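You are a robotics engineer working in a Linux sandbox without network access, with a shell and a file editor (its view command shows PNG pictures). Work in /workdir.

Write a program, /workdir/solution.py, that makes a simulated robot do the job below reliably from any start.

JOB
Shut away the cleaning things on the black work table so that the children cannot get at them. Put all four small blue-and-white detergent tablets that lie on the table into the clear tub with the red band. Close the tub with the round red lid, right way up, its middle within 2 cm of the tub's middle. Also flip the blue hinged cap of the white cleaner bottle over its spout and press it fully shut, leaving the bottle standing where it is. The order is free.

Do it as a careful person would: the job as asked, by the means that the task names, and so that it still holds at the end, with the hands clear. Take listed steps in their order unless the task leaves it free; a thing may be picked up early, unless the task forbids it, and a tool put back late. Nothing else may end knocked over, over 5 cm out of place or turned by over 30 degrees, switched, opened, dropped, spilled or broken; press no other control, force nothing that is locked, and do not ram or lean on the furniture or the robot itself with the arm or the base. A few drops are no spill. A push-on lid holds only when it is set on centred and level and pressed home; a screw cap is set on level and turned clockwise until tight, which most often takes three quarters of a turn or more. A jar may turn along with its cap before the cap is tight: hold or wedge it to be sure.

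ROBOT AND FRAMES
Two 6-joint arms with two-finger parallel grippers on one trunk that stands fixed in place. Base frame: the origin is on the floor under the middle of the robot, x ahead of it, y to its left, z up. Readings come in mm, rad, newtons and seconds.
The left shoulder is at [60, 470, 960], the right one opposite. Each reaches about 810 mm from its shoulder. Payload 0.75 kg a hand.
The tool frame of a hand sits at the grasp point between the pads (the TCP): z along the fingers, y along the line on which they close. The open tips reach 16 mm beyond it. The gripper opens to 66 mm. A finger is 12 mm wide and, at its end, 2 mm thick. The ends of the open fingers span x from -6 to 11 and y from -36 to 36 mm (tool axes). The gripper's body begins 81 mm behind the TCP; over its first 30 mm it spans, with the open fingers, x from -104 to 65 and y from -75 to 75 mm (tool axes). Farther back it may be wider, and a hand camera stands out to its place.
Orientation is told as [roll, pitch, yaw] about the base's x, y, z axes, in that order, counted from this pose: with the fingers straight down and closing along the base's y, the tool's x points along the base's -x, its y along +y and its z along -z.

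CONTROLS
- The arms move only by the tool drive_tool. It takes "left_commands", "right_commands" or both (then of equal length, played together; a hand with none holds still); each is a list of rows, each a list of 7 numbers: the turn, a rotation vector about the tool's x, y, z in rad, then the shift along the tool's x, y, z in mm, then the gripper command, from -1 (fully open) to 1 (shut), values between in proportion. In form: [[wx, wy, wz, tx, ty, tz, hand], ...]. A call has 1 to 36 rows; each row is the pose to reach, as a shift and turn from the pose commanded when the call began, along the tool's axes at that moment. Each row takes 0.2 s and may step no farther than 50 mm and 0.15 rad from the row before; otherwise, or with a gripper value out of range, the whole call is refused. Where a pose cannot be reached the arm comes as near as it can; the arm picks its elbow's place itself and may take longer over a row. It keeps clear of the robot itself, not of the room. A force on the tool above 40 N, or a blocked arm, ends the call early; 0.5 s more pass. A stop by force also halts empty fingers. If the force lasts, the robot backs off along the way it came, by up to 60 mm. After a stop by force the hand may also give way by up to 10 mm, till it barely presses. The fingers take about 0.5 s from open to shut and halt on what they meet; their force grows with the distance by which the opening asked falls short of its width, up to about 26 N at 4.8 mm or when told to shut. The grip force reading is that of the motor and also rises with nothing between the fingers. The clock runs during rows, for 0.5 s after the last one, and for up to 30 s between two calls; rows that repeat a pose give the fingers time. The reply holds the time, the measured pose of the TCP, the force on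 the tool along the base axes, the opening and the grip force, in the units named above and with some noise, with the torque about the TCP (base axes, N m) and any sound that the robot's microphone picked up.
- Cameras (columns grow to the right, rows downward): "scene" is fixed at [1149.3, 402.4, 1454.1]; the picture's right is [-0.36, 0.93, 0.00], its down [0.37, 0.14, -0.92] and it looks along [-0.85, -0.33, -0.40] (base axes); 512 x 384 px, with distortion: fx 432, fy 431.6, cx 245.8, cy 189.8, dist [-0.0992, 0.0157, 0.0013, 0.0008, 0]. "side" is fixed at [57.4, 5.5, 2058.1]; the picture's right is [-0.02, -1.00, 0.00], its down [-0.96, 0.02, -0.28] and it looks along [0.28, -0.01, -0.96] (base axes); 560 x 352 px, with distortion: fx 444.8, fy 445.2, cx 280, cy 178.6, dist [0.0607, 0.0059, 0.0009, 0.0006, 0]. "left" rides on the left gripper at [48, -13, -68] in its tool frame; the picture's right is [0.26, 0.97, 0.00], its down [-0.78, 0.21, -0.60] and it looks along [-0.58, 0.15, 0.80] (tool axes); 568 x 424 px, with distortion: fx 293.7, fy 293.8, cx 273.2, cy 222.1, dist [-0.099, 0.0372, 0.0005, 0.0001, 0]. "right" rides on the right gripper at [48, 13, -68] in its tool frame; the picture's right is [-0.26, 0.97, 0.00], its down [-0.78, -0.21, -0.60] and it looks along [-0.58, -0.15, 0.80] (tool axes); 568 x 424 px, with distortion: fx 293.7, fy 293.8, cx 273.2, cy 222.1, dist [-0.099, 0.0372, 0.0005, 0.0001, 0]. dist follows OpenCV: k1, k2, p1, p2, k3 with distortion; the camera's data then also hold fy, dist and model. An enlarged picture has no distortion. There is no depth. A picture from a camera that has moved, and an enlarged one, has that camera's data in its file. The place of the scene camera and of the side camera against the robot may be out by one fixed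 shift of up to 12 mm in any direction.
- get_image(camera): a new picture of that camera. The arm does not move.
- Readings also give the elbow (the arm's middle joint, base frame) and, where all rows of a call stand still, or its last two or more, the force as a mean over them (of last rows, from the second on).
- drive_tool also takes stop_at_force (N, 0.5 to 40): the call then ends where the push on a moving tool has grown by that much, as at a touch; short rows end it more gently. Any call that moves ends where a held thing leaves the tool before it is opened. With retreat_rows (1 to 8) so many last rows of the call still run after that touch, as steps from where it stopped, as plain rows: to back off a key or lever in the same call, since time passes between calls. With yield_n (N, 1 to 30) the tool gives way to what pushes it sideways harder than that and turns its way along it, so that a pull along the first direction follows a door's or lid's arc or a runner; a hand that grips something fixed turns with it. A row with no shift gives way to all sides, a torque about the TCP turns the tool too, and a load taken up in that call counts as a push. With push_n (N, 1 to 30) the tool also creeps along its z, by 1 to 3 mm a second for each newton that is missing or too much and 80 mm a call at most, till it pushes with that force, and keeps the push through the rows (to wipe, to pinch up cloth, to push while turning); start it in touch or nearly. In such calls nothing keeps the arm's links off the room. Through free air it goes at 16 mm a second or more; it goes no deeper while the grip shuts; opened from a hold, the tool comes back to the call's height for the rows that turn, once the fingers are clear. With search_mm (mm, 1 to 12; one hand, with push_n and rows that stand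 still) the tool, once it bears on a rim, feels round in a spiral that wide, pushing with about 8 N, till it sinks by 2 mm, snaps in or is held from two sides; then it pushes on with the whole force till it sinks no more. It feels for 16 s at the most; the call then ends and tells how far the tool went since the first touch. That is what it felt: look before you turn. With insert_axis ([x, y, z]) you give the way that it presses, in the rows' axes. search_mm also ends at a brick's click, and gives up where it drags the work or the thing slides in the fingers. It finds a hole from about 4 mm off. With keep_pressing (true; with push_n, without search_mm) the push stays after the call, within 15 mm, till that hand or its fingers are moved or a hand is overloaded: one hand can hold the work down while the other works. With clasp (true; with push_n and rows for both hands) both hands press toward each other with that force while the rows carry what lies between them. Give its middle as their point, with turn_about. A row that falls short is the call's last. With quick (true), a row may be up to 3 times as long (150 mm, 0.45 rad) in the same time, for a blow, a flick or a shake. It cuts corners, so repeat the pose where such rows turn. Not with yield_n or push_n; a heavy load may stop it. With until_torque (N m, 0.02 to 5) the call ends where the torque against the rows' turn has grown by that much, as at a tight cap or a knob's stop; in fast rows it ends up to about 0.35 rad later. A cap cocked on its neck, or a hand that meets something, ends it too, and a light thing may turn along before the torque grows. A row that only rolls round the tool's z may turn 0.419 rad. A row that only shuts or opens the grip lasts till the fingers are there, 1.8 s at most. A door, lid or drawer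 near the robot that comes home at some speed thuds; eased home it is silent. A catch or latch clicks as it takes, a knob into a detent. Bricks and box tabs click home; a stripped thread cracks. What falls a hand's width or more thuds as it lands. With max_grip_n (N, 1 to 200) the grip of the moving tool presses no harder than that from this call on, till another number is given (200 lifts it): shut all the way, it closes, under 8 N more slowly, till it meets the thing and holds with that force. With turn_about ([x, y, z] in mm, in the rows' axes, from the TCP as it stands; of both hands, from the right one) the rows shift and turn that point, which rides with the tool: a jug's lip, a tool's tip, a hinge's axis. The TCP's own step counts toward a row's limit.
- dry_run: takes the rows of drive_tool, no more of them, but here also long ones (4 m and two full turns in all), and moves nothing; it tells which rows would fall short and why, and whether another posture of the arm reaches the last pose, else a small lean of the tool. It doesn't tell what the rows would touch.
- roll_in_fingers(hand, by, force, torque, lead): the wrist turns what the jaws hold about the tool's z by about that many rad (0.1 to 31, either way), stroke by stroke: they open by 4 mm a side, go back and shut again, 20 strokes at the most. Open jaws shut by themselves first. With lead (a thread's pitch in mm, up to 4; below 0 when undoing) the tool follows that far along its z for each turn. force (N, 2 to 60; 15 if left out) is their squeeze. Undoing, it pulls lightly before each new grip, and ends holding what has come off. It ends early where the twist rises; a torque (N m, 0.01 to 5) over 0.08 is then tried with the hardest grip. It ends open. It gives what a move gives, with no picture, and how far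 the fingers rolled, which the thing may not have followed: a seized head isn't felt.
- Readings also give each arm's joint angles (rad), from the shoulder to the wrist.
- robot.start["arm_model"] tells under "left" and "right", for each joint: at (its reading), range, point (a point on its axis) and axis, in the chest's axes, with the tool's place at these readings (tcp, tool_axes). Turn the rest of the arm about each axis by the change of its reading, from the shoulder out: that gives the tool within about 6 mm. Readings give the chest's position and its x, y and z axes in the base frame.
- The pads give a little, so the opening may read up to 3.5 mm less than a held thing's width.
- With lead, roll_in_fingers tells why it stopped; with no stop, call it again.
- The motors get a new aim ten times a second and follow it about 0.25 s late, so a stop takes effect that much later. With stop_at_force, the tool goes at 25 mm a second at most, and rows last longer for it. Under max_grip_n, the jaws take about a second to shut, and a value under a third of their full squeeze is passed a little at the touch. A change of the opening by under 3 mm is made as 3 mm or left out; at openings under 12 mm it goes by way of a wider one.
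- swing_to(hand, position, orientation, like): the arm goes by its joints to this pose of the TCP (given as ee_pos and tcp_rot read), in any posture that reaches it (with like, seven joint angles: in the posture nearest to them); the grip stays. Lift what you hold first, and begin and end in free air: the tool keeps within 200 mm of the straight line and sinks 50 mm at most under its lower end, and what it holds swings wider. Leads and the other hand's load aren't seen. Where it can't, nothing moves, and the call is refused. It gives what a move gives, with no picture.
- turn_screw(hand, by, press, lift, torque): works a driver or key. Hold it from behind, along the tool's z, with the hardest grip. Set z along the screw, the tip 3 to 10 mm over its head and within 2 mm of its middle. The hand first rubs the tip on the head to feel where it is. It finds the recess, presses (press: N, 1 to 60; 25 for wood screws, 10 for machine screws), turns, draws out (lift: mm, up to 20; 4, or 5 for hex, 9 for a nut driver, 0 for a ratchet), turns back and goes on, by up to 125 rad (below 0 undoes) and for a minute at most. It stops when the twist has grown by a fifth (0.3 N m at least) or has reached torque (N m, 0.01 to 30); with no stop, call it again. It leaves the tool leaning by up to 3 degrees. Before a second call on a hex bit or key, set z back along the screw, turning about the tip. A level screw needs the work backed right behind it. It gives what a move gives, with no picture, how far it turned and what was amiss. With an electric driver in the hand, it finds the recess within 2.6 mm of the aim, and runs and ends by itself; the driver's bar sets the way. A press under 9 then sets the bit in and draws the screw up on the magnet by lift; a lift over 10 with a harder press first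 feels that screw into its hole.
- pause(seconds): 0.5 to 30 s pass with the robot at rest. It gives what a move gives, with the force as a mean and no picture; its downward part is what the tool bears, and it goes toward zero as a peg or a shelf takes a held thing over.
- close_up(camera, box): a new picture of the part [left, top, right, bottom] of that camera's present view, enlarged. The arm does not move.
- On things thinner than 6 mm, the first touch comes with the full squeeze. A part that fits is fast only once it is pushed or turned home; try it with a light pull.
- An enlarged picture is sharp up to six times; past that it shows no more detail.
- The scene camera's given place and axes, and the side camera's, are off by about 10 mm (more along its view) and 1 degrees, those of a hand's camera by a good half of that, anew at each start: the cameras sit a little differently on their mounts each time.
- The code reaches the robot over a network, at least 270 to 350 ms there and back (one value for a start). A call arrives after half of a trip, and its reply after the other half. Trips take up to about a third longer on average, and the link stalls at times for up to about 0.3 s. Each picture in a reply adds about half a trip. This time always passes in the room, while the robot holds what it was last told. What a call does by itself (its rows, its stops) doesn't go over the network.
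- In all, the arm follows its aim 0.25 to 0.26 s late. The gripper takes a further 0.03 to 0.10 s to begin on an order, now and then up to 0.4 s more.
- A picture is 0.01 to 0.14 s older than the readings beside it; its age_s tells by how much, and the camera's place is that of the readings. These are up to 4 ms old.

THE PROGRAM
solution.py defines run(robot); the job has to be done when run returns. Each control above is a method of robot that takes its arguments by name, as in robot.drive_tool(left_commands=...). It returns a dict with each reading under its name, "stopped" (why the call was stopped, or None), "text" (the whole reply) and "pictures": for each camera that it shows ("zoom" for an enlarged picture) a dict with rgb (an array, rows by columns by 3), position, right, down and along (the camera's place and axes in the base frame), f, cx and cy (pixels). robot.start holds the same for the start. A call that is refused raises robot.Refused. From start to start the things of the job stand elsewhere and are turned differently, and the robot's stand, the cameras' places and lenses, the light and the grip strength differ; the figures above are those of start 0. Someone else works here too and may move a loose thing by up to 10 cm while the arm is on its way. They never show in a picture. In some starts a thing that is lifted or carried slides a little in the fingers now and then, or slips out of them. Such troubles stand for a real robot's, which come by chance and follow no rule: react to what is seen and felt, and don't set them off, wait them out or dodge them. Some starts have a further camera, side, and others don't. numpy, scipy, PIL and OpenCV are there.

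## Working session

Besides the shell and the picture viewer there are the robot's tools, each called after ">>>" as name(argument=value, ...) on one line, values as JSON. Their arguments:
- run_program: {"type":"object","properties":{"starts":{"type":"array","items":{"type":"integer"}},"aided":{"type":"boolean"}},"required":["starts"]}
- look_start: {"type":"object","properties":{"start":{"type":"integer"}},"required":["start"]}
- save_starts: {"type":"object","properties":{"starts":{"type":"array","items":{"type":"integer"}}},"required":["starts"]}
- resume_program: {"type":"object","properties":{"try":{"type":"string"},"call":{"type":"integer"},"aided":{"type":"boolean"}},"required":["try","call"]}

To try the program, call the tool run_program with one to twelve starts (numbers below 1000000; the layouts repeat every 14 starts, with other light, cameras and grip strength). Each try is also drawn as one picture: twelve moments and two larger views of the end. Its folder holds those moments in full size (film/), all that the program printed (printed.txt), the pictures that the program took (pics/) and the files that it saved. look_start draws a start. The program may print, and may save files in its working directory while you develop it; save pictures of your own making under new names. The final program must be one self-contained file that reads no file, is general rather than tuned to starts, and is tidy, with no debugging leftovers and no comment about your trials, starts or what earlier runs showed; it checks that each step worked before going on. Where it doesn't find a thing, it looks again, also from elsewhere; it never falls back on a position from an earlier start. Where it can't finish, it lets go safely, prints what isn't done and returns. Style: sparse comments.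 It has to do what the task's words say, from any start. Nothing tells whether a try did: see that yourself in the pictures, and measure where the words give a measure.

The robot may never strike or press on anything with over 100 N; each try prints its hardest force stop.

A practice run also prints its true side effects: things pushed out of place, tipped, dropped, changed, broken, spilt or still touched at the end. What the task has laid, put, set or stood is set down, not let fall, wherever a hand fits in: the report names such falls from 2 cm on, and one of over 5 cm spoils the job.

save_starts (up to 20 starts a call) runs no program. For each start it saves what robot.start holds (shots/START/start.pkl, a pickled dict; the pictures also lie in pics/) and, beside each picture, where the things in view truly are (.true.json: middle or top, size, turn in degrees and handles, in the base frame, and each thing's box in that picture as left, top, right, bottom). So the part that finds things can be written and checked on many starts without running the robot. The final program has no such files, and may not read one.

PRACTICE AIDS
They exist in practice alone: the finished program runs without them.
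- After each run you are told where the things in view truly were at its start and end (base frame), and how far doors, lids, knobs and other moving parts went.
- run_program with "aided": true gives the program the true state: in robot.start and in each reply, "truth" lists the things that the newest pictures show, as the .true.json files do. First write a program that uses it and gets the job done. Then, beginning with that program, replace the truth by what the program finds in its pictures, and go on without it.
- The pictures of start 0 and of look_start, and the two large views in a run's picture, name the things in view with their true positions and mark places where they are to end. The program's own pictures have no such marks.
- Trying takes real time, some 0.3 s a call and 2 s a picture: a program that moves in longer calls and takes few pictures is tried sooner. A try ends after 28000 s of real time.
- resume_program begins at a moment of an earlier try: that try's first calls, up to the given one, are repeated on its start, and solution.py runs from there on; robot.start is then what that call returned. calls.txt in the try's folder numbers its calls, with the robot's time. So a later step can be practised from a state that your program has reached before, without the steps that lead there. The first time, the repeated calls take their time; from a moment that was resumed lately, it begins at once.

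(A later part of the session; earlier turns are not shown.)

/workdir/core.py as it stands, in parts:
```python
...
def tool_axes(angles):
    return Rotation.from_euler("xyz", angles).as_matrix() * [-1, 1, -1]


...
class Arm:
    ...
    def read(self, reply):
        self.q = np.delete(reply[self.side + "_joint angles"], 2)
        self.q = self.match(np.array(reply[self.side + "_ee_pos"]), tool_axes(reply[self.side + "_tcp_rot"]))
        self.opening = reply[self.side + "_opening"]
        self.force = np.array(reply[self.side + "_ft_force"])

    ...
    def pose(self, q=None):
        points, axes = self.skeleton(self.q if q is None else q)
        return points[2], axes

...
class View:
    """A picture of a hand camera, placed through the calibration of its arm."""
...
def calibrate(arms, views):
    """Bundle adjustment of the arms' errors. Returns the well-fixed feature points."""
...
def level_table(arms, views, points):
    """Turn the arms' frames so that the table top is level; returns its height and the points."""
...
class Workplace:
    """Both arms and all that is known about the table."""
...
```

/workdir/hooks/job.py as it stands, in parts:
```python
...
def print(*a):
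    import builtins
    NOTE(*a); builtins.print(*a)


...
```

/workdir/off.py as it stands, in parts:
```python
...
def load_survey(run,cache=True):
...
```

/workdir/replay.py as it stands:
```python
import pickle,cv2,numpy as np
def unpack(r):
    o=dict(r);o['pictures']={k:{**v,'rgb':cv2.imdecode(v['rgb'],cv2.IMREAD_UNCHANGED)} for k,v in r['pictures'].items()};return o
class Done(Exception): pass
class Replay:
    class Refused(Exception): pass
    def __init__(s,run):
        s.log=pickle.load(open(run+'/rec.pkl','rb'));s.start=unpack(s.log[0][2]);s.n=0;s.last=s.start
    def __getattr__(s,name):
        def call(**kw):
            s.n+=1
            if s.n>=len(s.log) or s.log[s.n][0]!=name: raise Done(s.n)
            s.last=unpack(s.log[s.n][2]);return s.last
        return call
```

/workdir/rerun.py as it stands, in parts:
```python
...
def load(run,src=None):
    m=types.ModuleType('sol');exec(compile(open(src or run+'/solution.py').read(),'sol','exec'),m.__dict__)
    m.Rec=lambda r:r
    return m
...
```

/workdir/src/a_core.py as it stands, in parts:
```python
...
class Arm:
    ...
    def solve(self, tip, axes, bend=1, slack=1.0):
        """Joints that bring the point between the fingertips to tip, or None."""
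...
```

```bash
cd /workdir; cat hooks/rec.py hooks/job.py audit.py build.py ed.py; python3 audit.py runs/023_start43,runs/023_start44,runs/023_start48 'red tub lid' | cut -c1-200 | head -80
```

```text
import pickle as _pk, time as _tm


class Rec:
    def __init__(s, robot):
        s.r = robot; s.Refused = robot.Refused; s.start = robot.start; s.log = [('start', {}, s.pack(robot.start))]; s.last = robot.start

    def pack(s, r):
        o = dict(r)
        o['pictures'] = {k: {**v, 'rgb': cv2.imencode('.png', np.ascontiguousarray(v['rgb']))[1]} for k, v in r.get('pictures', {}).items()}
        return o

    def __getattr__(s, name):
        def call(**kw):
            r = getattr(s.r, name)(**kw)
            s.log.append((name, kw, s.pack(r))); s.last = r
            return r
        return call

    def save(s):
        _pk.dump(s.log, open('rec.pkl', 'wb'))


def tr(robot, *names):
    out = []
    for t in robot.last.get('truth', []):
        if any(n == t['name'] for n in names):
            out.append([t.get(k) for k in ('centre', 'now', 'yaw', 'tilt') if k in t])
    return out


def snd(reply):
    return [l for l in reply['text'].split('\n') if not l.startswith(('time', 'left', 'right', 'chest'))]


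np.set_printoptions(linewidth=200, suppress=True, precision=1)
_run = run
_R = []
_N = []


def NOTE(*a):
    _N.append(' '.join(['%4d' % len(_R[0].log)] + [str(np.round(x, 2)).replace('\n', '') if isinstance(x, (float, tuple, list)) and len(np.shape(x)) < 3 else str(x) for x in a]))


def print(*a):
    import builtins
    NOTE(*a); builtins.print(*a)


def run(robot):
    robot = Rec(robot); _R.append(robot)
    try:
        _run(robot)
    finally:
        robot.save(); open('notes.txt', 'w').write('\n'.join(_N) + '\n')
"""moves of the job's things over a recorded aided try"""
import sys
from replay import *
for run in sys.argv[1].split(','):
    R=Replay(run);last={}
    for i,(name,kw,r) in enumerate(R.log):
        for t in r.get('truth',[]):
            if t['name'] in sys.argv[2:]:
                c=np.array(t['centre'])
                if t['name'] not in last or np.linalg.norm(c-last[t['name']])>4:
                    print(run[-7:],i,name,round(r['time'],1),t['name'],c,t.get('yaw'),t.get('tilt'),'L',np.round(r['left_ee_pos']),'R',np.round(r['right_ee_pos']));last[t['name']]=c
"""python3 build.py [hook]  -> solution.py"""
import sys,glob
parts=[open(f).read().rstrip('\n') for f in sorted(glob.glob('src/*.py'))]
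txt='\n\n\n'.join(p.lstrip('\n') for p in parts)+'\n'
open('core.py','w').write(txt)
if len(sys.argv)>1:
    txt+='\n\n'+open('hooks/rec.py').read()+'\n\n'+open(f'hooks/{sys.argv[1]}.py').read()
open('solution.py','w').write(txt)
compile(txt,'solution.py','exec')
print(len(txt.splitlines()),'lines')
def sub(f,a,b):
    f='src/'+[x for x in __import__('os').listdir('src') if x.startswith(f)][0]
    s=open(f).read();assert s.count(a)==1,(f,a,s.count(a));open(f,'w').write(s.replace(a,b))
def rep(f,name,new):
    """replace a top-level def or a method"""
    import re
    f='src/'+[x for x in __import__('os').listdir('src') if x.startswith(f)][0]
    s=open(f).read()
    m=re.search(r'^( *)def %s\(.*?(?=\n+(?:^\1[^\s]|^[^\s])|\n*\Z)'%name,s,re.S|re.M)
    assert m,name
    open(f,'w').write(s[:m.start()]+new.strip('\n')+s[m.end():])
start43 0 start 0.0 red tub lid [360. 224. 937.] 131.0 0 L [ 300.  470. 1158.] R [ 301. -470. 1158.]
start43 170 drive_tool 406.7 red tub lid [314. 280. 937.] 131.0 0 L [ 368.  220. 1020.] R [ 297. -471. 1157.]
start43 181 drive_tool 436.9 red tub lid [ 344.  280. 1043.] 131.0 5 L [ 264.  257. 1059.] R [ 296. -471. 1158.]
start43 182 drive_tool 441.7 red tub lid [ 403.   53. 1046.] 123.0 6 L [ 321.   44. 1063.] R [ 296. -471. 1158.]
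start43 183 drive_tool 443.1 red tub lid [ 414.   19. 1045.] 122.0 6 L [ 330.   11. 1062.] R [ 296. -471. 1158.]
start43 191 drive_tool 463.6 red tub lid [ 500.  -31. 1044.] 122.0 6 L [ 416.  -37. 1059.] R [ 302. -470. 1157.]
start43 192 drive_tool 464.9 red tub lid [ 499.  -31. 1034.] 122.0 7 L [ 416.  -36. 1050.] R [ 301. -470. 1157.]
start43 193 drive_tool 466.6 red tub lid [ 499.  -31. 1016.] 122.0 6 L [ 416.  -38. 1032.] R [ 301. -470. 1157.]
start44 0 start 0.0 red tub lid [311. 328. 937.] -96.0 0 L [ 301.  470. 1158.] R [ 300. -470. 1159.]
start44 152 drive_tool 368.3 red tub lid [344. 278. 937.] -96.0 0 L [397. 380. 993.] R [ 296. -470. 1161.]
start44 153 drive_tool 370.2 red tub lid [358. 257. 937.] -97.0 0 L [396. 380. 953.] R [ 296. -470. 1161.]
start44 154 drive_tool 375.2 red tub lid [343. 226. 937.] -82.0 0 L [ 339.  345. 1022.] R [ 296. -470. 1161.]
start44 161 drive_tool 391.3 red tub lid [261. 195. 937.] -85.0 0 L [ 343.  229. 1017.] R [ 296. -470. 1161.]
start44 172 drive_tool 419.3 red tub lid [ 292.  196. 1044.] -85.0 6 L [ 208.  197. 1056.] R [ 296. -470. 1161.]
start44 173 drive_tool 421.8 red tub lid [ 374.  185. 1048.] -75.0 6 L [ 292.  170. 1061.] R [ 296. -470. 1161.]
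start44 174 drive_tool 423.2 red tub lid [ 405.  182. 1046.] -70.0 7 L [ 324.  160. 1060.] R [ 296. -470. 1161.]
start44 182 drive_tool 449.9 red tub lid [ 496.  146. 1045.] -70.0 7 L [ 415.  124. 1059.] R [ 298. -468. 1157.]
start44 183 drive_tool 451.2 red tub lid [ 497.  147. 1034.] -70.0 7 L [ 415.  125. 1048.] R [ 298. -468. 1157.]
start44 184 drive_tool 452.8 red tub lid [ 499.  147. 1015.] -70.0 6 L [ 417.  124. 1028.] R [ 298. -468. 1157.]
start48 0 start 0.0 red tub lid [372. 424. 937.] 18.0 0 L [ 300.  471. 1158.] R [ 301. -470. 1158.]
start48 178 drive_tool 424.8 red tub lid [315. 352. 937.] 16.0 0 L [ 369.  422. 1020.] R [ 296. -468. 1161.]
start48 189 drive_tool 454.3 red tub lid [ 344.  354. 1045.] 16.0 5 L [ 267.  320. 1068.] R [ 295. -468. 1162.]
start48 190 drive_tool 458.0 red tub lid [ 410.  205. 1041.] 17.0 10 L [ 330.  169. 1071.] R [ 295. -468. 1162.]
start48 191 drive_tool 459.4 red tub lid [ 426.  172. 1042.] 17.0 10 L [ 345.  137. 1071.] R [ 295. -468. 1162.]
start48 199 drive_tool 482.7 red tub lid [ 515.  137. 1043.] 17.0 10 L [ 434.  101. 1072.] R [ 299. -468. 1160.]
start48 200 drive_tool 483.9 red tub lid [ 517.  136. 1032.] 17.0 10 L [ 435.  100. 1061.] R [ 299. -468. 1160.]
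start48 201 drive_tool 485.5 red tub lid [ 518.  137. 1017.] 17.0 7 L [ 435.  100. 1042.] R [ 299. -468. 1160.]
start48 202 drive_tool 487.2 red tub lid [ 517.  137. 1012.] 17.0 3 L [ 435.  101. 1039.] R [ 298. -468. 1159.]
```

```bash
cd /workdir; cat replay.py | head -50; ls runs | wc -l; cat > slides.py <<'EOF'
"""held things' place in the tool frame over recorded aided tries"""
import sys,glob,pickle,numpy as np
import core
for run in sorted(sum([glob.glob(a) for a in sys.argv[1:]],[])):
    try: log=pickle.load(open(run+'/rec.pkl','rb'))
    except Exception as e: continue
    out=[]
    for side in ('left','right'):
        seq=[]
        for i,(name,kw,r) in enumerate(log):
            if side+'_ee_pos' not in r: continue
            p=np.array(r[side+'_ee_pos']);R=core.tool_axes(r[side+'_tcp_rot']);op=r[side+'_opening'];ff=r[side+'_finger_force']
            if ff>5 and op>6:
                ts=[t for t in r.get('truth',[]) if t['name'] in('detergent tablet','red tub lid')]
                ts=[t for t in ts if (t['name']=='red tub lid')==(op<18)]
                if ts:
                    t=min(ts,key=lambda t:np.linalg.norm(t['centre']-p))
                    rel=(t['centre']-p)@R
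                    if np.linalg.norm(rel)<(130 if op<18 else 45): seq.append((i,rel,op,t.get('tilt')))
            elif seq:
                rel=np.array([s[1] for s in seq]);d=np.linalg.norm(np.diff(rel,axis=0),axis=1) if len(rel)>1 else [0]
                out.append('%s%d:%s%.0f/%.1f'%(side[0],seq[0][0],'L' if seq[0][2]<18 else 't',max(d),np.ptp([s[2] for s in seq])));seq=[]
    print(run[5:],' '.join(out))
EOF
python3 slides.py 'runs/01[89]*' 'runs/02*'
```

```text
import pickle,cv2,numpy as np
def unpack(r):
    o=dict(r);o['pictures']={k:{**v,'rgb':cv2.imdecode(v['rgb'],cv2.IMREAD_UNCHANGED)} for k,v in r['pictures'].items()};return o
class Done(Exception): pass
class Replay:
    class Refused(Exception): pass
    def __init__(s,run):
        s.log=pickle.load(open(run+'/rec.pkl','rb'));s.start=unpack(s.log[0][2]);s.n=0;s.last=s.start
    def __getattr__(s,name):
        def call(**kw):
            s.n+=1
            if s.n>=len(s.log) or s.log[s.n][0]!=name: raise Done(s.n)
            s.last=unpack(s.log[s.n][2]);return s.last
        return call
74
018_start14 l52:t3/0.0 l76:t3/0.0 l98:t3/0.0 l119:t1/0.0
018_start16 l50:t3/0.0 l69:t6/0.0 l89:t4/0.0 l111:t3/0.0
018_start26 l52:t11/0.0 l76:t13/0.0 l97:t8/0.0 l122:t5/0.0
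019_start19 l85:t10/0.0 l100:t9/0.0 l115:t12/0.0 l131:t2/0.0
019_start20 l182:t16/0.0 l199:t8/0.0 l288:t9/0.4 l304:t14/0.8
019_start21 l313:t8/0.0 l328:t8/0.0 l343:t15/0.0 l358:t20/1.2
019_start22 l422:t7/0.0 l437:t6/0.0 l453:t3/0.0 l468:t7/0.1
019_start23 l147:t1/0.0 l163:t1/0.0 l178:t2/0.0 l193:t1/0.0
019_start24 l144:t5/0.0 l159:t2/0.0 l175:t2/0.0 l237:t3/0.0
021_start28 l82:t2/0.0 l97:t4/0.2 l113:t5/0.0 l132:t2/0.0 l156:L7/0.7
021_start29 l130:t11/0.0 r84:t10/0.0 r99:t2/0.0 r114:t4/0.0 r145:t13/0.0
021_start30 l85:t6/0.0 l100:t3/0.0 l115:t6/0.0 l131:t5/0.0 l156:L6/0.9
021_start31 l85:t3/0.0 l101:t8/0.0 l119:t15/0.0 l135:t10/0.0
021_start32 l79:t8/0.0 l96:t8/0.0 l111:t5/0.0 l126:t9/0.0
021_start33 l85:t11/0.0 l101:t9/0.0 l116:t7/0.0 l131:t3/0.0 l260:L5/0.8
021_start34 l88:t16/0.0 l106:t8/0.0 l121:t6/0.0 l151:t16/0.0 r137:t11/0.0
021_start35 l81:t7/0.0 l98:t12/0.0 l114:t7/0.0 l129:t21/0.0
022_start36 l90:t6/0.0 l105:t6/0.0 l122:t9/0.0 l137:t8/0.0 l161:L4/0.8
022_start37 l87:t1/0.0 l105:t2/0.0 l121:t1/0.0 l137:t3/0.0 l162:L6/1.0
022_start38 l82:t5/0.0 l97:t4/0.0 l114:t3/0.0 l133:t1/0.0 l160:L6/1.1
022_start39 l90:t16/0.0 l105:t16/0.0 l120:t7/0.1 l135:t10/0.0 l167:L6/0.9
022_start40 l89:t14/0.0 l106:t12/0.0 l127:t7/0.0 l144:t3/0.0 l172:L5/1.5
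022_start41 l80:t5/0.0 l95:t3/0.0 l110:t4/0.0 l126:t3/0.0
023_start42 l94:t3/0.0 l111:t2/0.0 l129:t6/0.0 l145:t3/0.0 l171:L10/0.7
023_start43 l139:t3/0.0 l180:L8/0.8 r87:t9/0.0 r103:t5/0.0 r118:t7/0.0 r155:t5/0.0
023_start44 l93:t6/0.0 l108:t4/0.0 l124:t6/0.0 l140:t5/0.0 l171:L6/0.9
023_start45 l90:t2/0.0 l106:t8/0.0 l122:t16/0.0 l137:t9/0.0 l162:L14/0.8
023_start46 l89:t6/0.0 l104:t1/0.0 l121:t5/0.0 l136:t9/0.0 l160:L6/1.0
023_start47 l87:t10/0.0 l103:t10/0.0 l118:t7/0.0 l137:t2/0.0 l161:L4/0.9
023_start48 l93:t16/0.0 l112:t12/0.0 l130:t6/0.0 l163:t16/0.0 l188:L15/1.1 r146:t11/0.0
023_start49 l87:t8/0.0 l102:t8/0.0 l117:t15/0.0 l132:t15/0.0 l156:L7/0.9
023_start50 l93:t6/0.0 l109:t5/0.0 l125:t1/0.0 l140:t5/0.0 l164:L2/0.7
023_start51 l85:t1/0.0 l101:t1/0.0 l116:t2/0.0 l134:t3/0.0 l160:L5/0.7
023_start52 l90:t5/0.0 l105:t1/0.0 l123:t3/0.0 l140:t1/0.0 l167:L12/1.7
023_start53 l92:t16/0.0 l108:t10/0.0 l123:t5/0.0 l140:t9/0.2 l164:L7/1.1
```

```bash
cd /workdir; cat off.py; nproc; cat > slides.py <<'EOF'
"""held things' place in the calibrated tool frame over recorded aided tries"""
import sys,glob,pickle,numpy as np
import core
from replay import *
from multiprocessing import Pool
core.NOTE=lambda *a:None
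def one(run):
    try: R=Replay(run)
    except Exception as e: return run+' -'
    w=core.Workplace(R);views=[]
    for name,kw,r in R.log[1:]:
        if name=='get_image':
            arm=w.left if kw['camera']=='left' else w.right
            views.append(core.View(arm,unpack(r)['pictures'][kw['camera']]))
            if len(views)==20: break
        else:
            for a in w.arms:a.read(r)
    pts=core.calibrate(w.arms,views);core.level_table(w.arms,views,pts)
    out=[]
    for arm in w.arms:
        seq=[];side=arm.side
        for i,(name,kw,r) in enumerate(R.log):
            if name=='get_image' or side+'_ee_pos' not in r: continue
            arm.read(r);p,A=arm.pose();op=r[side+'_opening'];ff=r[side+'_finger_force']
            if ff>5 and op>6:
                ts=[t for t in r.get('truth',[]) if t['name'] in('detergent tablet','red tub lid')]
                ts=[t for t in ts if (t['name']=='red tub lid')==(op<18)]
                if ts:
                    t=min(ts,key=lambda t:np.linalg.norm(t['centre']-p))
                    rel=(t['centre']-p)@A
                    if np.linalg.norm(rel)<(130 if op<18 else 45): seq.append((i,rel,op,t.get('tilt')))
            elif seq:
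                rel=np.array([s[1] for s in seq]);d=np.linalg.norm(np.diff(rel,axis=0),axis=1) if len(rel)>1 else [0]
                out.append('%s%d:%s%.0f'%(side[0],seq[0][0],'L' if seq[0][2]<18 else 't',max(d)));seq=[]
    return run[5:]+' '+' '.join(out)
if __name__=='__main__':
    with Pool(4) as p:
        for l in p.imap(one,sorted(sum([glob.glob(a) for a in sys.argv[1:]],[]))): print(l,flush=True)
EOF
OMP_NUM_THREADS=1 timeout 570 python3 slides.py 'runs/02[123]*'
```

```text
"""offline helpers: survey replay"""
import importlib,pickle,os,time,sys
import numpy as np, cv2
import core
from core import *
from replay import *
np.set_printoptions(linewidth=200,suppress=True,precision=2)
def load_survey(run,cache=True):
    R=Replay(run);arms=[Arm(R,s) for s in('left','right')];views=[];truth={}
    for name,kw,r in R.log:
        for t in r.get('truth',[]):
            if any(w in t['name'] for w in('deterg','lid','clean')) or True: truth[(t['name'],tuple(t.get('centre',t.get('top',[]))))]=t
        if name=='drive_tool':
            for a in arms: a.read(r)
        if name=='get_image' and len(views)<20:
            a=arms[kw['camera']=='right'];views.append(View(a,unpack(r)['pictures'][a.side]))
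    views=[v for v in views if v.q[1]>-.7]
    f=run+'/cal.pkl'
    if cache and os.path.exists(f):
        e,z,pts=pickle.load(open(f,'rb'))
        for a,x in zip(arms,e): a.set_errors(x)
        for v in views: v.place()
    else:
        t=time.time();pts=calibrate(arms,views);z,pts=level_table(arms,views,pts)
        pickle.dump(([a.errors for a in arms],z,pts),open(f,'wb'));print('cal time',round(time.time()-t,1))
    return arms,views,z,pts,list(truth.values())
if __name__=='__main__' and len(sys.argv)>1:
    for run in sys.argv[1:]:
        arms,views,z,pts,truth=load_survey(run,False)
        print(run,'z',round(z,1),len(pts),(abs(pts[:,2]-z)<1.5).sum())
        for a in arms: e=a.errors;print('  ',e[:6]/DEG,e[6:9],e[9:12]/DEG,e[12:15],e[15:]/DEG)

def all_views(run):
    """survey calibration plus every later hand picture"""
    arms,views,z,pts,truth=load_survey(run)
    R=Replay(run);out=[];n=0
    for a in arms: a.q=PARKED.copy()
    for i,(name,kw,r) in enumerate(R.log):
        if 'left_ee_pos' in r:
            for a in arms: a.read(r)
        if name=='get_image' and kw['camera'] in('left','right'):
            a=arms[kw['camera']=='right'];v=View(a,unpack(r)['pictures'][a.side]);v.n=i;v.truth=r.get('truth');out.append(v)
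    return arms,out,z,pts,truth
2
021_start28 l82:t3 l97:t3 l113:t3 l132:t3 l156:L7
021_start29 l130:t10 r84:t11 r99:t4 r114:t7 r145:t11
021_start30 l85:t7 l100:t7 l115:t8 l131:t6 l156:L6
021_start31 l85:t2 l101:t14 l119:t13 l135:t9
021_start32 l79:t14 l96:t15 l111:t5 l126:t9
021_start33 l85:t4 l101:t4 l116:t6 l131:t2 l260:L6
021_start34 l88:t23 l106:t23 l121:t5 l151:t18 r137:t16
021_start35 l81:t18 l98:t12 l114:t7 l129:t9
022_start36 l90:t4 l105:t5 l122:t4 l137:t4 l161:L5
022_start37 l87:t13 l105:t1 l121:t3 l137:t8 l162:L6
022_start38 l82:t9 l97:t9 l114:t7 l133:t5 l160:L10
022_start39 l90:t20 l105:t21 l120:t8 l135:t18 l167:L7
022_start40 l89:t17 l106:t13 l127:t4 l144:t4 l172:L5
022_start41 l80:t9 l95:t9 l110:t9 l126:t9
023_start42 l94:t4 l111:t3 l129:t4 l145:t3 l171:L6
023_start43 l139:t3 l180:L6 r87:t11 r103:t6 r118:t1 r155:t3
023_start44 l93:t7 l108:t6 l124:t7 l140:t5 l171:L7
023_start45 l90:t3 l106:t14 l122:t13 l137:t9 l162:L6
023_start46 l89:t5 l104:t1 l121:t5 l136:t9 l160:L6
023_start47 l87:t4 l103:t5 l118:t5 l137:t2 l161:L6
023_start48 l93:t23 l112:t26 l130:t5 l163:t19 l188:L8 r146:t17
023_start49 l87:t19 l102:t3 l117:t13 l132:t5 l156:L6
023_start50 l93:t4 l109:t4 l125:t1 l140:t4 l164:L7
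023_start51 l85:t12 l101:t4 l116:t11 l134:t15 l160:L6
023_start52 l90:t8 l105:t2 l123:t5 l140:t1 l167:L14
023_start53 l92:t22 l108:t12 l123:t4 l140:t17 l164:L7
```

```bash
cd /workdir; cat > t.py <<'EOF'
from off import *
core.NOTE=lambda *a:None
run='runs/023_start48'
arms,views,z,pts,truth=load_survey(run)
R=Replay(run);arm=arms[0]
for i,(name,kw,r) in enumerate(R.log):
    if 'left_ee_pos' not in r: continue
    arm.read(r)
    if 90<=i<=122:
        p,A=arm.pose()
        ts=[t for t in r.get('truth',[]) if t['name']=='detergent tablet']
        t=min(ts,key=lambda t:np.linalg.norm(t['centre']-p)) if ts else None
        print(i,name,round(r['time'],1),p,r['left_opening'],r['left_finger_force'],t and (t['centre']-p)@A,t and t['centre'],t and t.get('tilt'), list(r['pictures']))
EOF
python3 t.py
```

```text
cal time 4.6
90 drive_tool 189.4 [ 361.64  160.11 1048.84] 41.0 0.2 [ 11.83   3.52 114.37] [345.0, 175.0, 936.0] 0 []
91 drive_tool 192.6 [353.56 163.86 970.15] 41.0 0.0 [10.04  5.19 35.15] [345.0, 175.0, 936.0] 0 []
92 drive_tool 194.1 [352.62 163.58 949.75] 41.0 0.0 [11.09  5.98 14.8 ] [345.0, 175.0, 936.0] 0 []
93 drive_tool 196.5 [351.53 164.48 946.52] 22.4 10.4 [10.29  4.38 11.53] [344.0, 174.0, 936.0] 0 []
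94 drive_tool 200.6 [ 360.66  160.2  1050.04] 22.4 10.2 [10.54  4.55 12.04] [353.0, 170.0, 1039.0] 0 []
95 drive_tool 208.8 [ 525.1   130.84 1048.95] 22.4 10.4 [ -7.43 -10.37  11.43] [524.0, 142.0, 1036.0] 11 []
97 drive_tool 213.2 [ 525.83  131.15 1049.15] 22.4 10.5 [ -7.13 -10.17  11.72] [525.0, 142.0, 1036.0] 11 []
99 drive_tool 216.7 [541.89 124.49 983.16] 22.4 10.5 [ -4.98 -10.42  11.23] [543.0, 135.0, 971.0] 11 []
100 drive_tool 218.3 [550.38 124.72 955.98] 22.4 10.7 [ -5.23 -10.03  11.02] [551.0, 135.0, 944.0] 11 []
101 drive_tool 219.8 [551.   125.32 950.9 ] 30.2 0.0 [ -4.66 -10.49  10.11] [552.0, 136.0, 940.0] 0 []
102 drive_tool 223.7 [ 527.9   130.89 1050.97] 30.2 0.0 [ -8.36 -11.4  112.79] [552.0, 136.0, 940.0] 0 []
104 drive_tool 226.9 [ 527.02  131.1  1050.9 ] 48.3 0.0 [ -6.91 -11.1  113.03] [552.0, 136.0, 940.0] 0 []
105 drive_tool 230.9 [ 549.03  257.4  1049.84] 48.3 0.0 [ 12.43  -4.9  113.46] [542.0, 251.0, 936.0] 0 []
107 drive_tool 233.1 [ 553.44  258.13 1054.12] 48.3 0.0 [ 12.23 -12.09 117.63] [542.0, 251.0, 936.0] 0 []
108 drive_tool 236.4 [549.8  245.05 971.68] 48.3 0.1 [11.03 -8.67 34.24] [542.0, 251.0, 936.0] 0 []
109 drive_tool 237.8 [549.76 241.03 950.78] 48.3 0.0 [11.37 -8.94 12.99] [542.0, 251.0, 936.0] 0 []
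110 drive_tool 238.9 [548.8  240.84 946.79] 48.3 0.0 [11.   -7.99  9.  ] [542.0, 251.0, 936.0] 0 []
111 drive_tool 240.0 [549.13 240.52 949.82] 48.3 0.1 [11.71 -8.4  12.  ] [542.0, 251.0, 936.0] 0 []
112 drive_tool 242.7 [549.32 240.21 949.82] 22.4 9.9 [ 9.16 -7.28 12.44] [543.0, 248.0, 936.0] 0 []
113 drive_tool 246.7 [ 553.56  255.32 1054.93] 22.4 10.4 [10.12 -8.97 13.15] [546.0, 264.0, 1040.0] 1 []
114 drive_tool 253.0 [ 511.85  129.85 1050.14] 22.4 10.1 [ -3.05 -11.71  12.54] [507.0, 137.0, 1035.0] 20 []
116 drive_tool 263.1 [ 514.27  130.34 1051.31] 22.4 10.0 [ 2.19 13.34 13.28] [510.0, 139.0, 1035.0] 20 []
118 drive_tool 266.5 [517.79 115.78 990.16] 22.4 10.3 [ 0.09 11.13 12.69] [516.0, 123.0, 975.0] 20 []
119 drive_tool 268.2 [519.83 108.8  960.87] 22.4 10.6 [ 0.03 11.04 12.42] [518.0, 116.0, 946.0] 20 []
120 drive_tool 269.8 [519.83 108.2  959.79] 30.5 0.0 [ 1.12 12.19 17.2 ] [517.0, 115.0, 940.0] 0 []
121 drive_tool 273.7 [ 513.66  129.11 1047.68] 30.5 0.0 [ -0.76  13.79 107.77] [517.0, 115.0, 940.0] 0 []
```

```bash
cd /workdir; cat > slides.py <<'EOF'
"""slides of held things over recorded aided tries"""
import sys,glob
from off import *
from multiprocessing import Pool
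core.NOTE=lambda *a:None
def one(run):
    arms,views,z,pts,truth=load_survey(run);R=Replay(run);holds=[]
    for arm in arms:
        seq=[];side=arm.side
        for i,(name,kw,r) in enumerate(R.log):
            if name=='get_image' or side+'_ee_pos' not in r: continue
            arm.read(r);p,A=arm.pose();op=r[side+'_opening'];ff=r[side+'_finger_force']
            if ff>5 and op>6:
                ts=[t for t in r.get('truth',[]) if t['name'] in('detergent tablet','red tub lid')]
                ts=[t for t in ts if (t['name']=='red tub lid')==(op<18)]
                if ts:
                    t=min(ts,key=lambda t:np.linalg.norm(t['centre']-p))
                    if np.linalg.norm(t['centre']-p)<(130 if op<18 else 45): seq.append((i,t['centre']-p,A,op,side))
            elif seq: holds.append(seq);seq=[]
    tabs=[h for h in holds if h[0][3]>18];rows=[];b=[]
    for k,h in enumerate(tabs):
        for i,d,A,op,_ in h:
            m=np.zeros((3,3+3*len(tabs)));m[:,:3]=np.eye(3);m[:,3+3*k:6+3*k]=A;rows.append(m);b.append(d)
    M=np.vstack(rows);x=np.linalg.solve(M.T@M+1e-3*np.eye(M.shape[1]),M.T@np.concatenate(b));s=x[:3]
    out=[]
    for h in holds:
        rel=np.array([(d-s)@A for i,d,A,op,_ in h]);dd=np.diff(rel,axis=0);n=np.linalg.norm(dd,axis=1)
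        out.append('%s%d:%s%.0f%s'%(h[0][4][0],h[0][0],'L' if h[0][3]<18 else 't',n.max(),'@%d%s'%(n.argmax(),np.round(dd[n.argmax()]).astype(int)) if n.max()>4 and h[0][3]>18 else ''))
    return run[5:]+' '+' '.join(out)
if __name__=='__main__':
    runs=sorted(sum([glob.glob(a) for a in sys.argv[1:]],[]));sys.argv=sys.argv[:1]
    with Pool(2) as p:
        for l in p.imap(one,runs): print(l,flush=True)
EOF
OMP_NUM_THREADS=1 timeout 570 python3 slides.py 'runs/02[123]*' | grep -v 'cal time'
```

```text
021_start28 l82:t1 l97:t2 l113:t1 l132:t1 l156:L7
021_start29 l130:t3 r84:t5@1[4 0 3] r99:t2 r114:t1 r145:t6@1[ 0 -3  5]
021_start30 l85:t2 l100:t1 l115:t1 l131:t1 l156:L6
021_start31 l85:t2 l101:t5@1[-4  3 -1] l119:t3 l135:t2
021_start32 l79:t2 l96:t1 l111:t4 l126:t1
021_start33 l85:t1 l101:t1 l116:t3 l131:t1 l260:L6
021_start34 l88:t3 l106:t5@1[4 4 0] l121:t1 l151:t2 r137:t4
021_start35 l81:t3 l98:t2 l114:t2 l129:t3
022_start36 l90:t1 l105:t2 l122:t1 l137:t1 l161:L5
022_start37 l87:t2 l105:t2 l121:t2 l137:t3 l162:L6
022_start38 l82:t1 l97:t1 l114:t1 l133:t1 l160:L6
022_start39 l90:t1 l105:t1 l120:t2 l135:t2 l167:L7
022_start40 l89:t1 l106:t1 l127:t2 l144:t2 l172:L5
022_start41 l80:t3 l95:t2 l110:t4@1[-4 -2 -1] l126:t3
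023_start42 l94:t1 l111:t1 l129:t1 l145:t1 l171:L6
023_start43 l139:t4@1[-4  2  0] l180:L7 r87:t1 r103:t1 r118:t2 r155:t3
023_start44 l93:t3 l108:t3 l124:t2 l140:t1 l171:L7
023_start45 l90:t3 l106:t5@1[-4  3 -1] l122:t4 l137:t1 l162:L6
023_start46 l89:t1 l104:t1 l121:t2 l136:t1 l160:L6
023_start47 l87:t1 l103:t1 l118:t2 l137:t2 l161:L6
023_start48 l93:t4 l112:t6@1[-2  5  0] l130:t2 l163:t4@2[-2  1  4] l188:L8 r146:t3
023_start49 l87:t3 l102:t3 l117:t1 l132:t2 l156:L6
023_start50 l93:t1 l109:t2 l125:t1 l140:t3 l164:L7
023_start51 l85:t2 l101:t3 l116:t2 l134:t2 l160:L6
023_start52 l90:t1 l105:t1 l123:t2 l140:t1 l167:L14
023_start53 l92:t1 l108:t1 l123:t2 l140:t1 l164:L7
```

```bash
cd /workdir; cp -r src src_v1; grep -h packed runs/02[23]*/notes.txt | awk '{print $3, $NF}' | sort -n | uniq -c | awk '{printf "%s:%s/%s ", $1,$2,$3}'; echo; grep -h packed runs/023_start4[2-5]/notes.txt; python3 - <<'EOF'
import json,glob
t=json.load(open(glob.glob('shots/*/pics/*side.true.json')[0]))
for x in (t if isinstance(t,list) else t.get('things',t)): print(x)
EOF
```

```text
2:2/1 1:3/0 1:3/1 8:4/0 3:4/1 9:5/0 7:5/1 2:6/0 3:6/1 4:7/0 2:7/1 4:8/0 1:8/1 1:9/0 2:9/1 4:10/0 2:10/1 1:11/0 3:11/1 1:12/0 1:12/1 1:13/0 2:13/1 1:14/0 1:15/0 1:20/0 1:25/0 1:29/1 1:30/1 1:31/1 
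 105 packed 5 [ 11.6 -29.3   8.3] [ 12.4 -30.2   4. ] 1
 121 packed 9 [28.5 -0.1  8.3] [29.6  0.2  4. ] 1
 139 packed 4 [ 12.7 -27.1  24.9] [ 12.9 -27.2  20. ] 0
 154 packed 10 [30.2  5.8 27.9] [30.4  5.6 20. ] 0
  96 packed 6 [29.9 -6.1  8.1] [32.7 -5.1  4. ] 1
 112 packed 10 [35.2 -7.4 28.8] [35.4 -7.  20. ] 0
 127 packed 13 [ 5.4 21.2 14.5] [ 4.  21.8  4. ] 1
 164 packed 9 [ 7.7 20.7 30. ] [ 8.3 20.1 20. ] 0
 102 packed 3 [-19.6  -5.5   7.4] [-17.8  -5.5   4. ] 1
 118 packed 5 [24.8 -5.1 12.2] [25.  -8.8  4. ] 1
 133 packed 10 [ 3.7 30.3 16.3] [ 7.  33.2  4. ] 1
 149 packed 4 [ 23.9 -11.9  27.7] [ 24.5 -12.1  20. ] 0
  99 packed 11 [ 29.8 -10.9  14.5] [ 29.9 -10.9   4. ] 0
 116 packed 7 [ 29.5 -12.3  25.8] [ 29.8 -12.8  20. ] 0
 131 packed 25 [ 0.2 -0.4 27.3] [-0.1  0.   4. ] 0
 146 packed 15 [-0.2  6.3 35.7] [-0.2  6.3 20. ] 0
{'name': 'detergent tablet', 'centre': [402.0, 17.0, 936.0], 'size': [34.0, 23.0, 16.0], 'yaw': 44.0, 'tilt': 0, 'foot_top_z': [928.0, 944.0], 'box': [278, 196, 293, 212]}
{'name': 'detergent tub', 'centre': [589.0, 80.0, 966.0], 'size': [136.0, 136.0, 75.0], 'yaw': 82.0, 'tilt': 0, 'foot_top_z': [928.0, 1003.0], 'box': [285, 246, 347, 310]}
{'name': 'detergent tablet', 'centre': [475.0, 67.0, 936.0], 'size': [34.0, 23.0, 16.0], 'yaw': -12.0, 'tilt': 0, 'foot_top_z': [928.0, 944.0], 'box': [301, 225, 312, 241]}
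{'name': 'detergent tablet', 'centre': [651.0, 242.0, 936.0], 'size': [34.0, 23.0, 16.0], 'yaw': 143.0, 'tilt': 0, 'foot_top_z': [928.0, 944.0], 'box': [377, 300, 394, 318]}
{'name': 'detergent tablet', 'centre': [358.0, -114.0, 936.0], 'size': [34.0, 23.0, 16.0], 'yaw': 174.0, 'tilt': 0, 'foot_top_z': [928.0, 944.0], 'box': [228, 179, 238, 195]}
{'name': 'red tub lid', 'centre': [437.0, 313.0, 937.0], 'size': [166.0, 166.0, 19.0], 'yaw': -156.0, 'tilt': 0, 'foot_top_z': [928.0, 947.0], 'handles': [[437.0, 313.0, 940.0]], 'box': [373, 183, 443, 250]}
{'name': 'cream cleaner flip lid', 'centre': [580.0, -70.0, 1142.0], 'handles': [[596.0, -70.0, 1155.0]], 'moves': 'turns', 'axis': [0.0, 1.0, 0.0], 'pivot': [560.0, -70.0, 1135.0], 'now': 150.0, 'shut_open': [0.0, 150.0], 'box': [232, 255, 253, 276]}
{'name': 'brass pestle', 'centre': [625.0, 635.0, 998.0], 'size': [38.0, 38.0, 140.0], 'yaw': -90.0, 'tilt': 0, 'foot_top_z': [928.0, 1068.0], 'box': [550, 288, 572, 306]}
{'name': 'sour cherry', 'centre': [643.0, 401.0, 942.0], 'size': [19.0, 19.0, 20.0], 'yaw': -90.0, 'tilt': 0, 'foot_top_z': [932.0, 952.0], 'box': [452, 300, 462, 310]}
{'name': 'sour cherry', 'centre': [643.0, 378.0, 942.0], 'size': [19.0, 19.0, 20.0], 'yaw': -90.0, 'tilt': 0, 'foot_top_z': [932.0, 952.0], 'box': [442, 300, 452, 310]}
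{'name': 'saucer', 'centre': [655.0, 390.0, 937.0], 'size': [104.0, 104.0, 19.0], 'yaw': -90.0, 'tilt': 0, 'foot_top_z': [928.0, 947.0], 'box': [429, 286, 477, 336]}
{'name': 'sour cherry', 'centre': [666.0, 401.0, 942.0], 'size': [19.0, 19.0, 20.0], 'yaw': -90.0, 'tilt': 0, 'foot_top_z': [932.0, 952.0], 'box': [453, 311, 463, 320]}
{'name': 'sour cherry', 'centre': [666.0, 378.0, 942.0], 'size': [19.0, 19.0, 20.0], 'yaw': -90.0, 'tilt': 0, 'foot_top_z': [932.0, 952.0], 'box': [443, 311, 453, 320]}
{'name': 'side plate', 'centre': [670.0, -455.0, 937.0], 'size': [136.0, 136.0, 19.0], 'yaw': -90.0, 'tilt': 0, 'foot_top_z': [928.0, 947.0], 'box': [42, 290, 106, 357]}
{'name': 'brass mortar', 'centre': [690.0, 540.0, 964.0], 'size': [116.0, 110.0, 72.0], 'yaw': -90.0, 'tilt': 0, 'foot_top_z': [928.0, 1000.0], 'box': [499, 298, 570, 359]}
```

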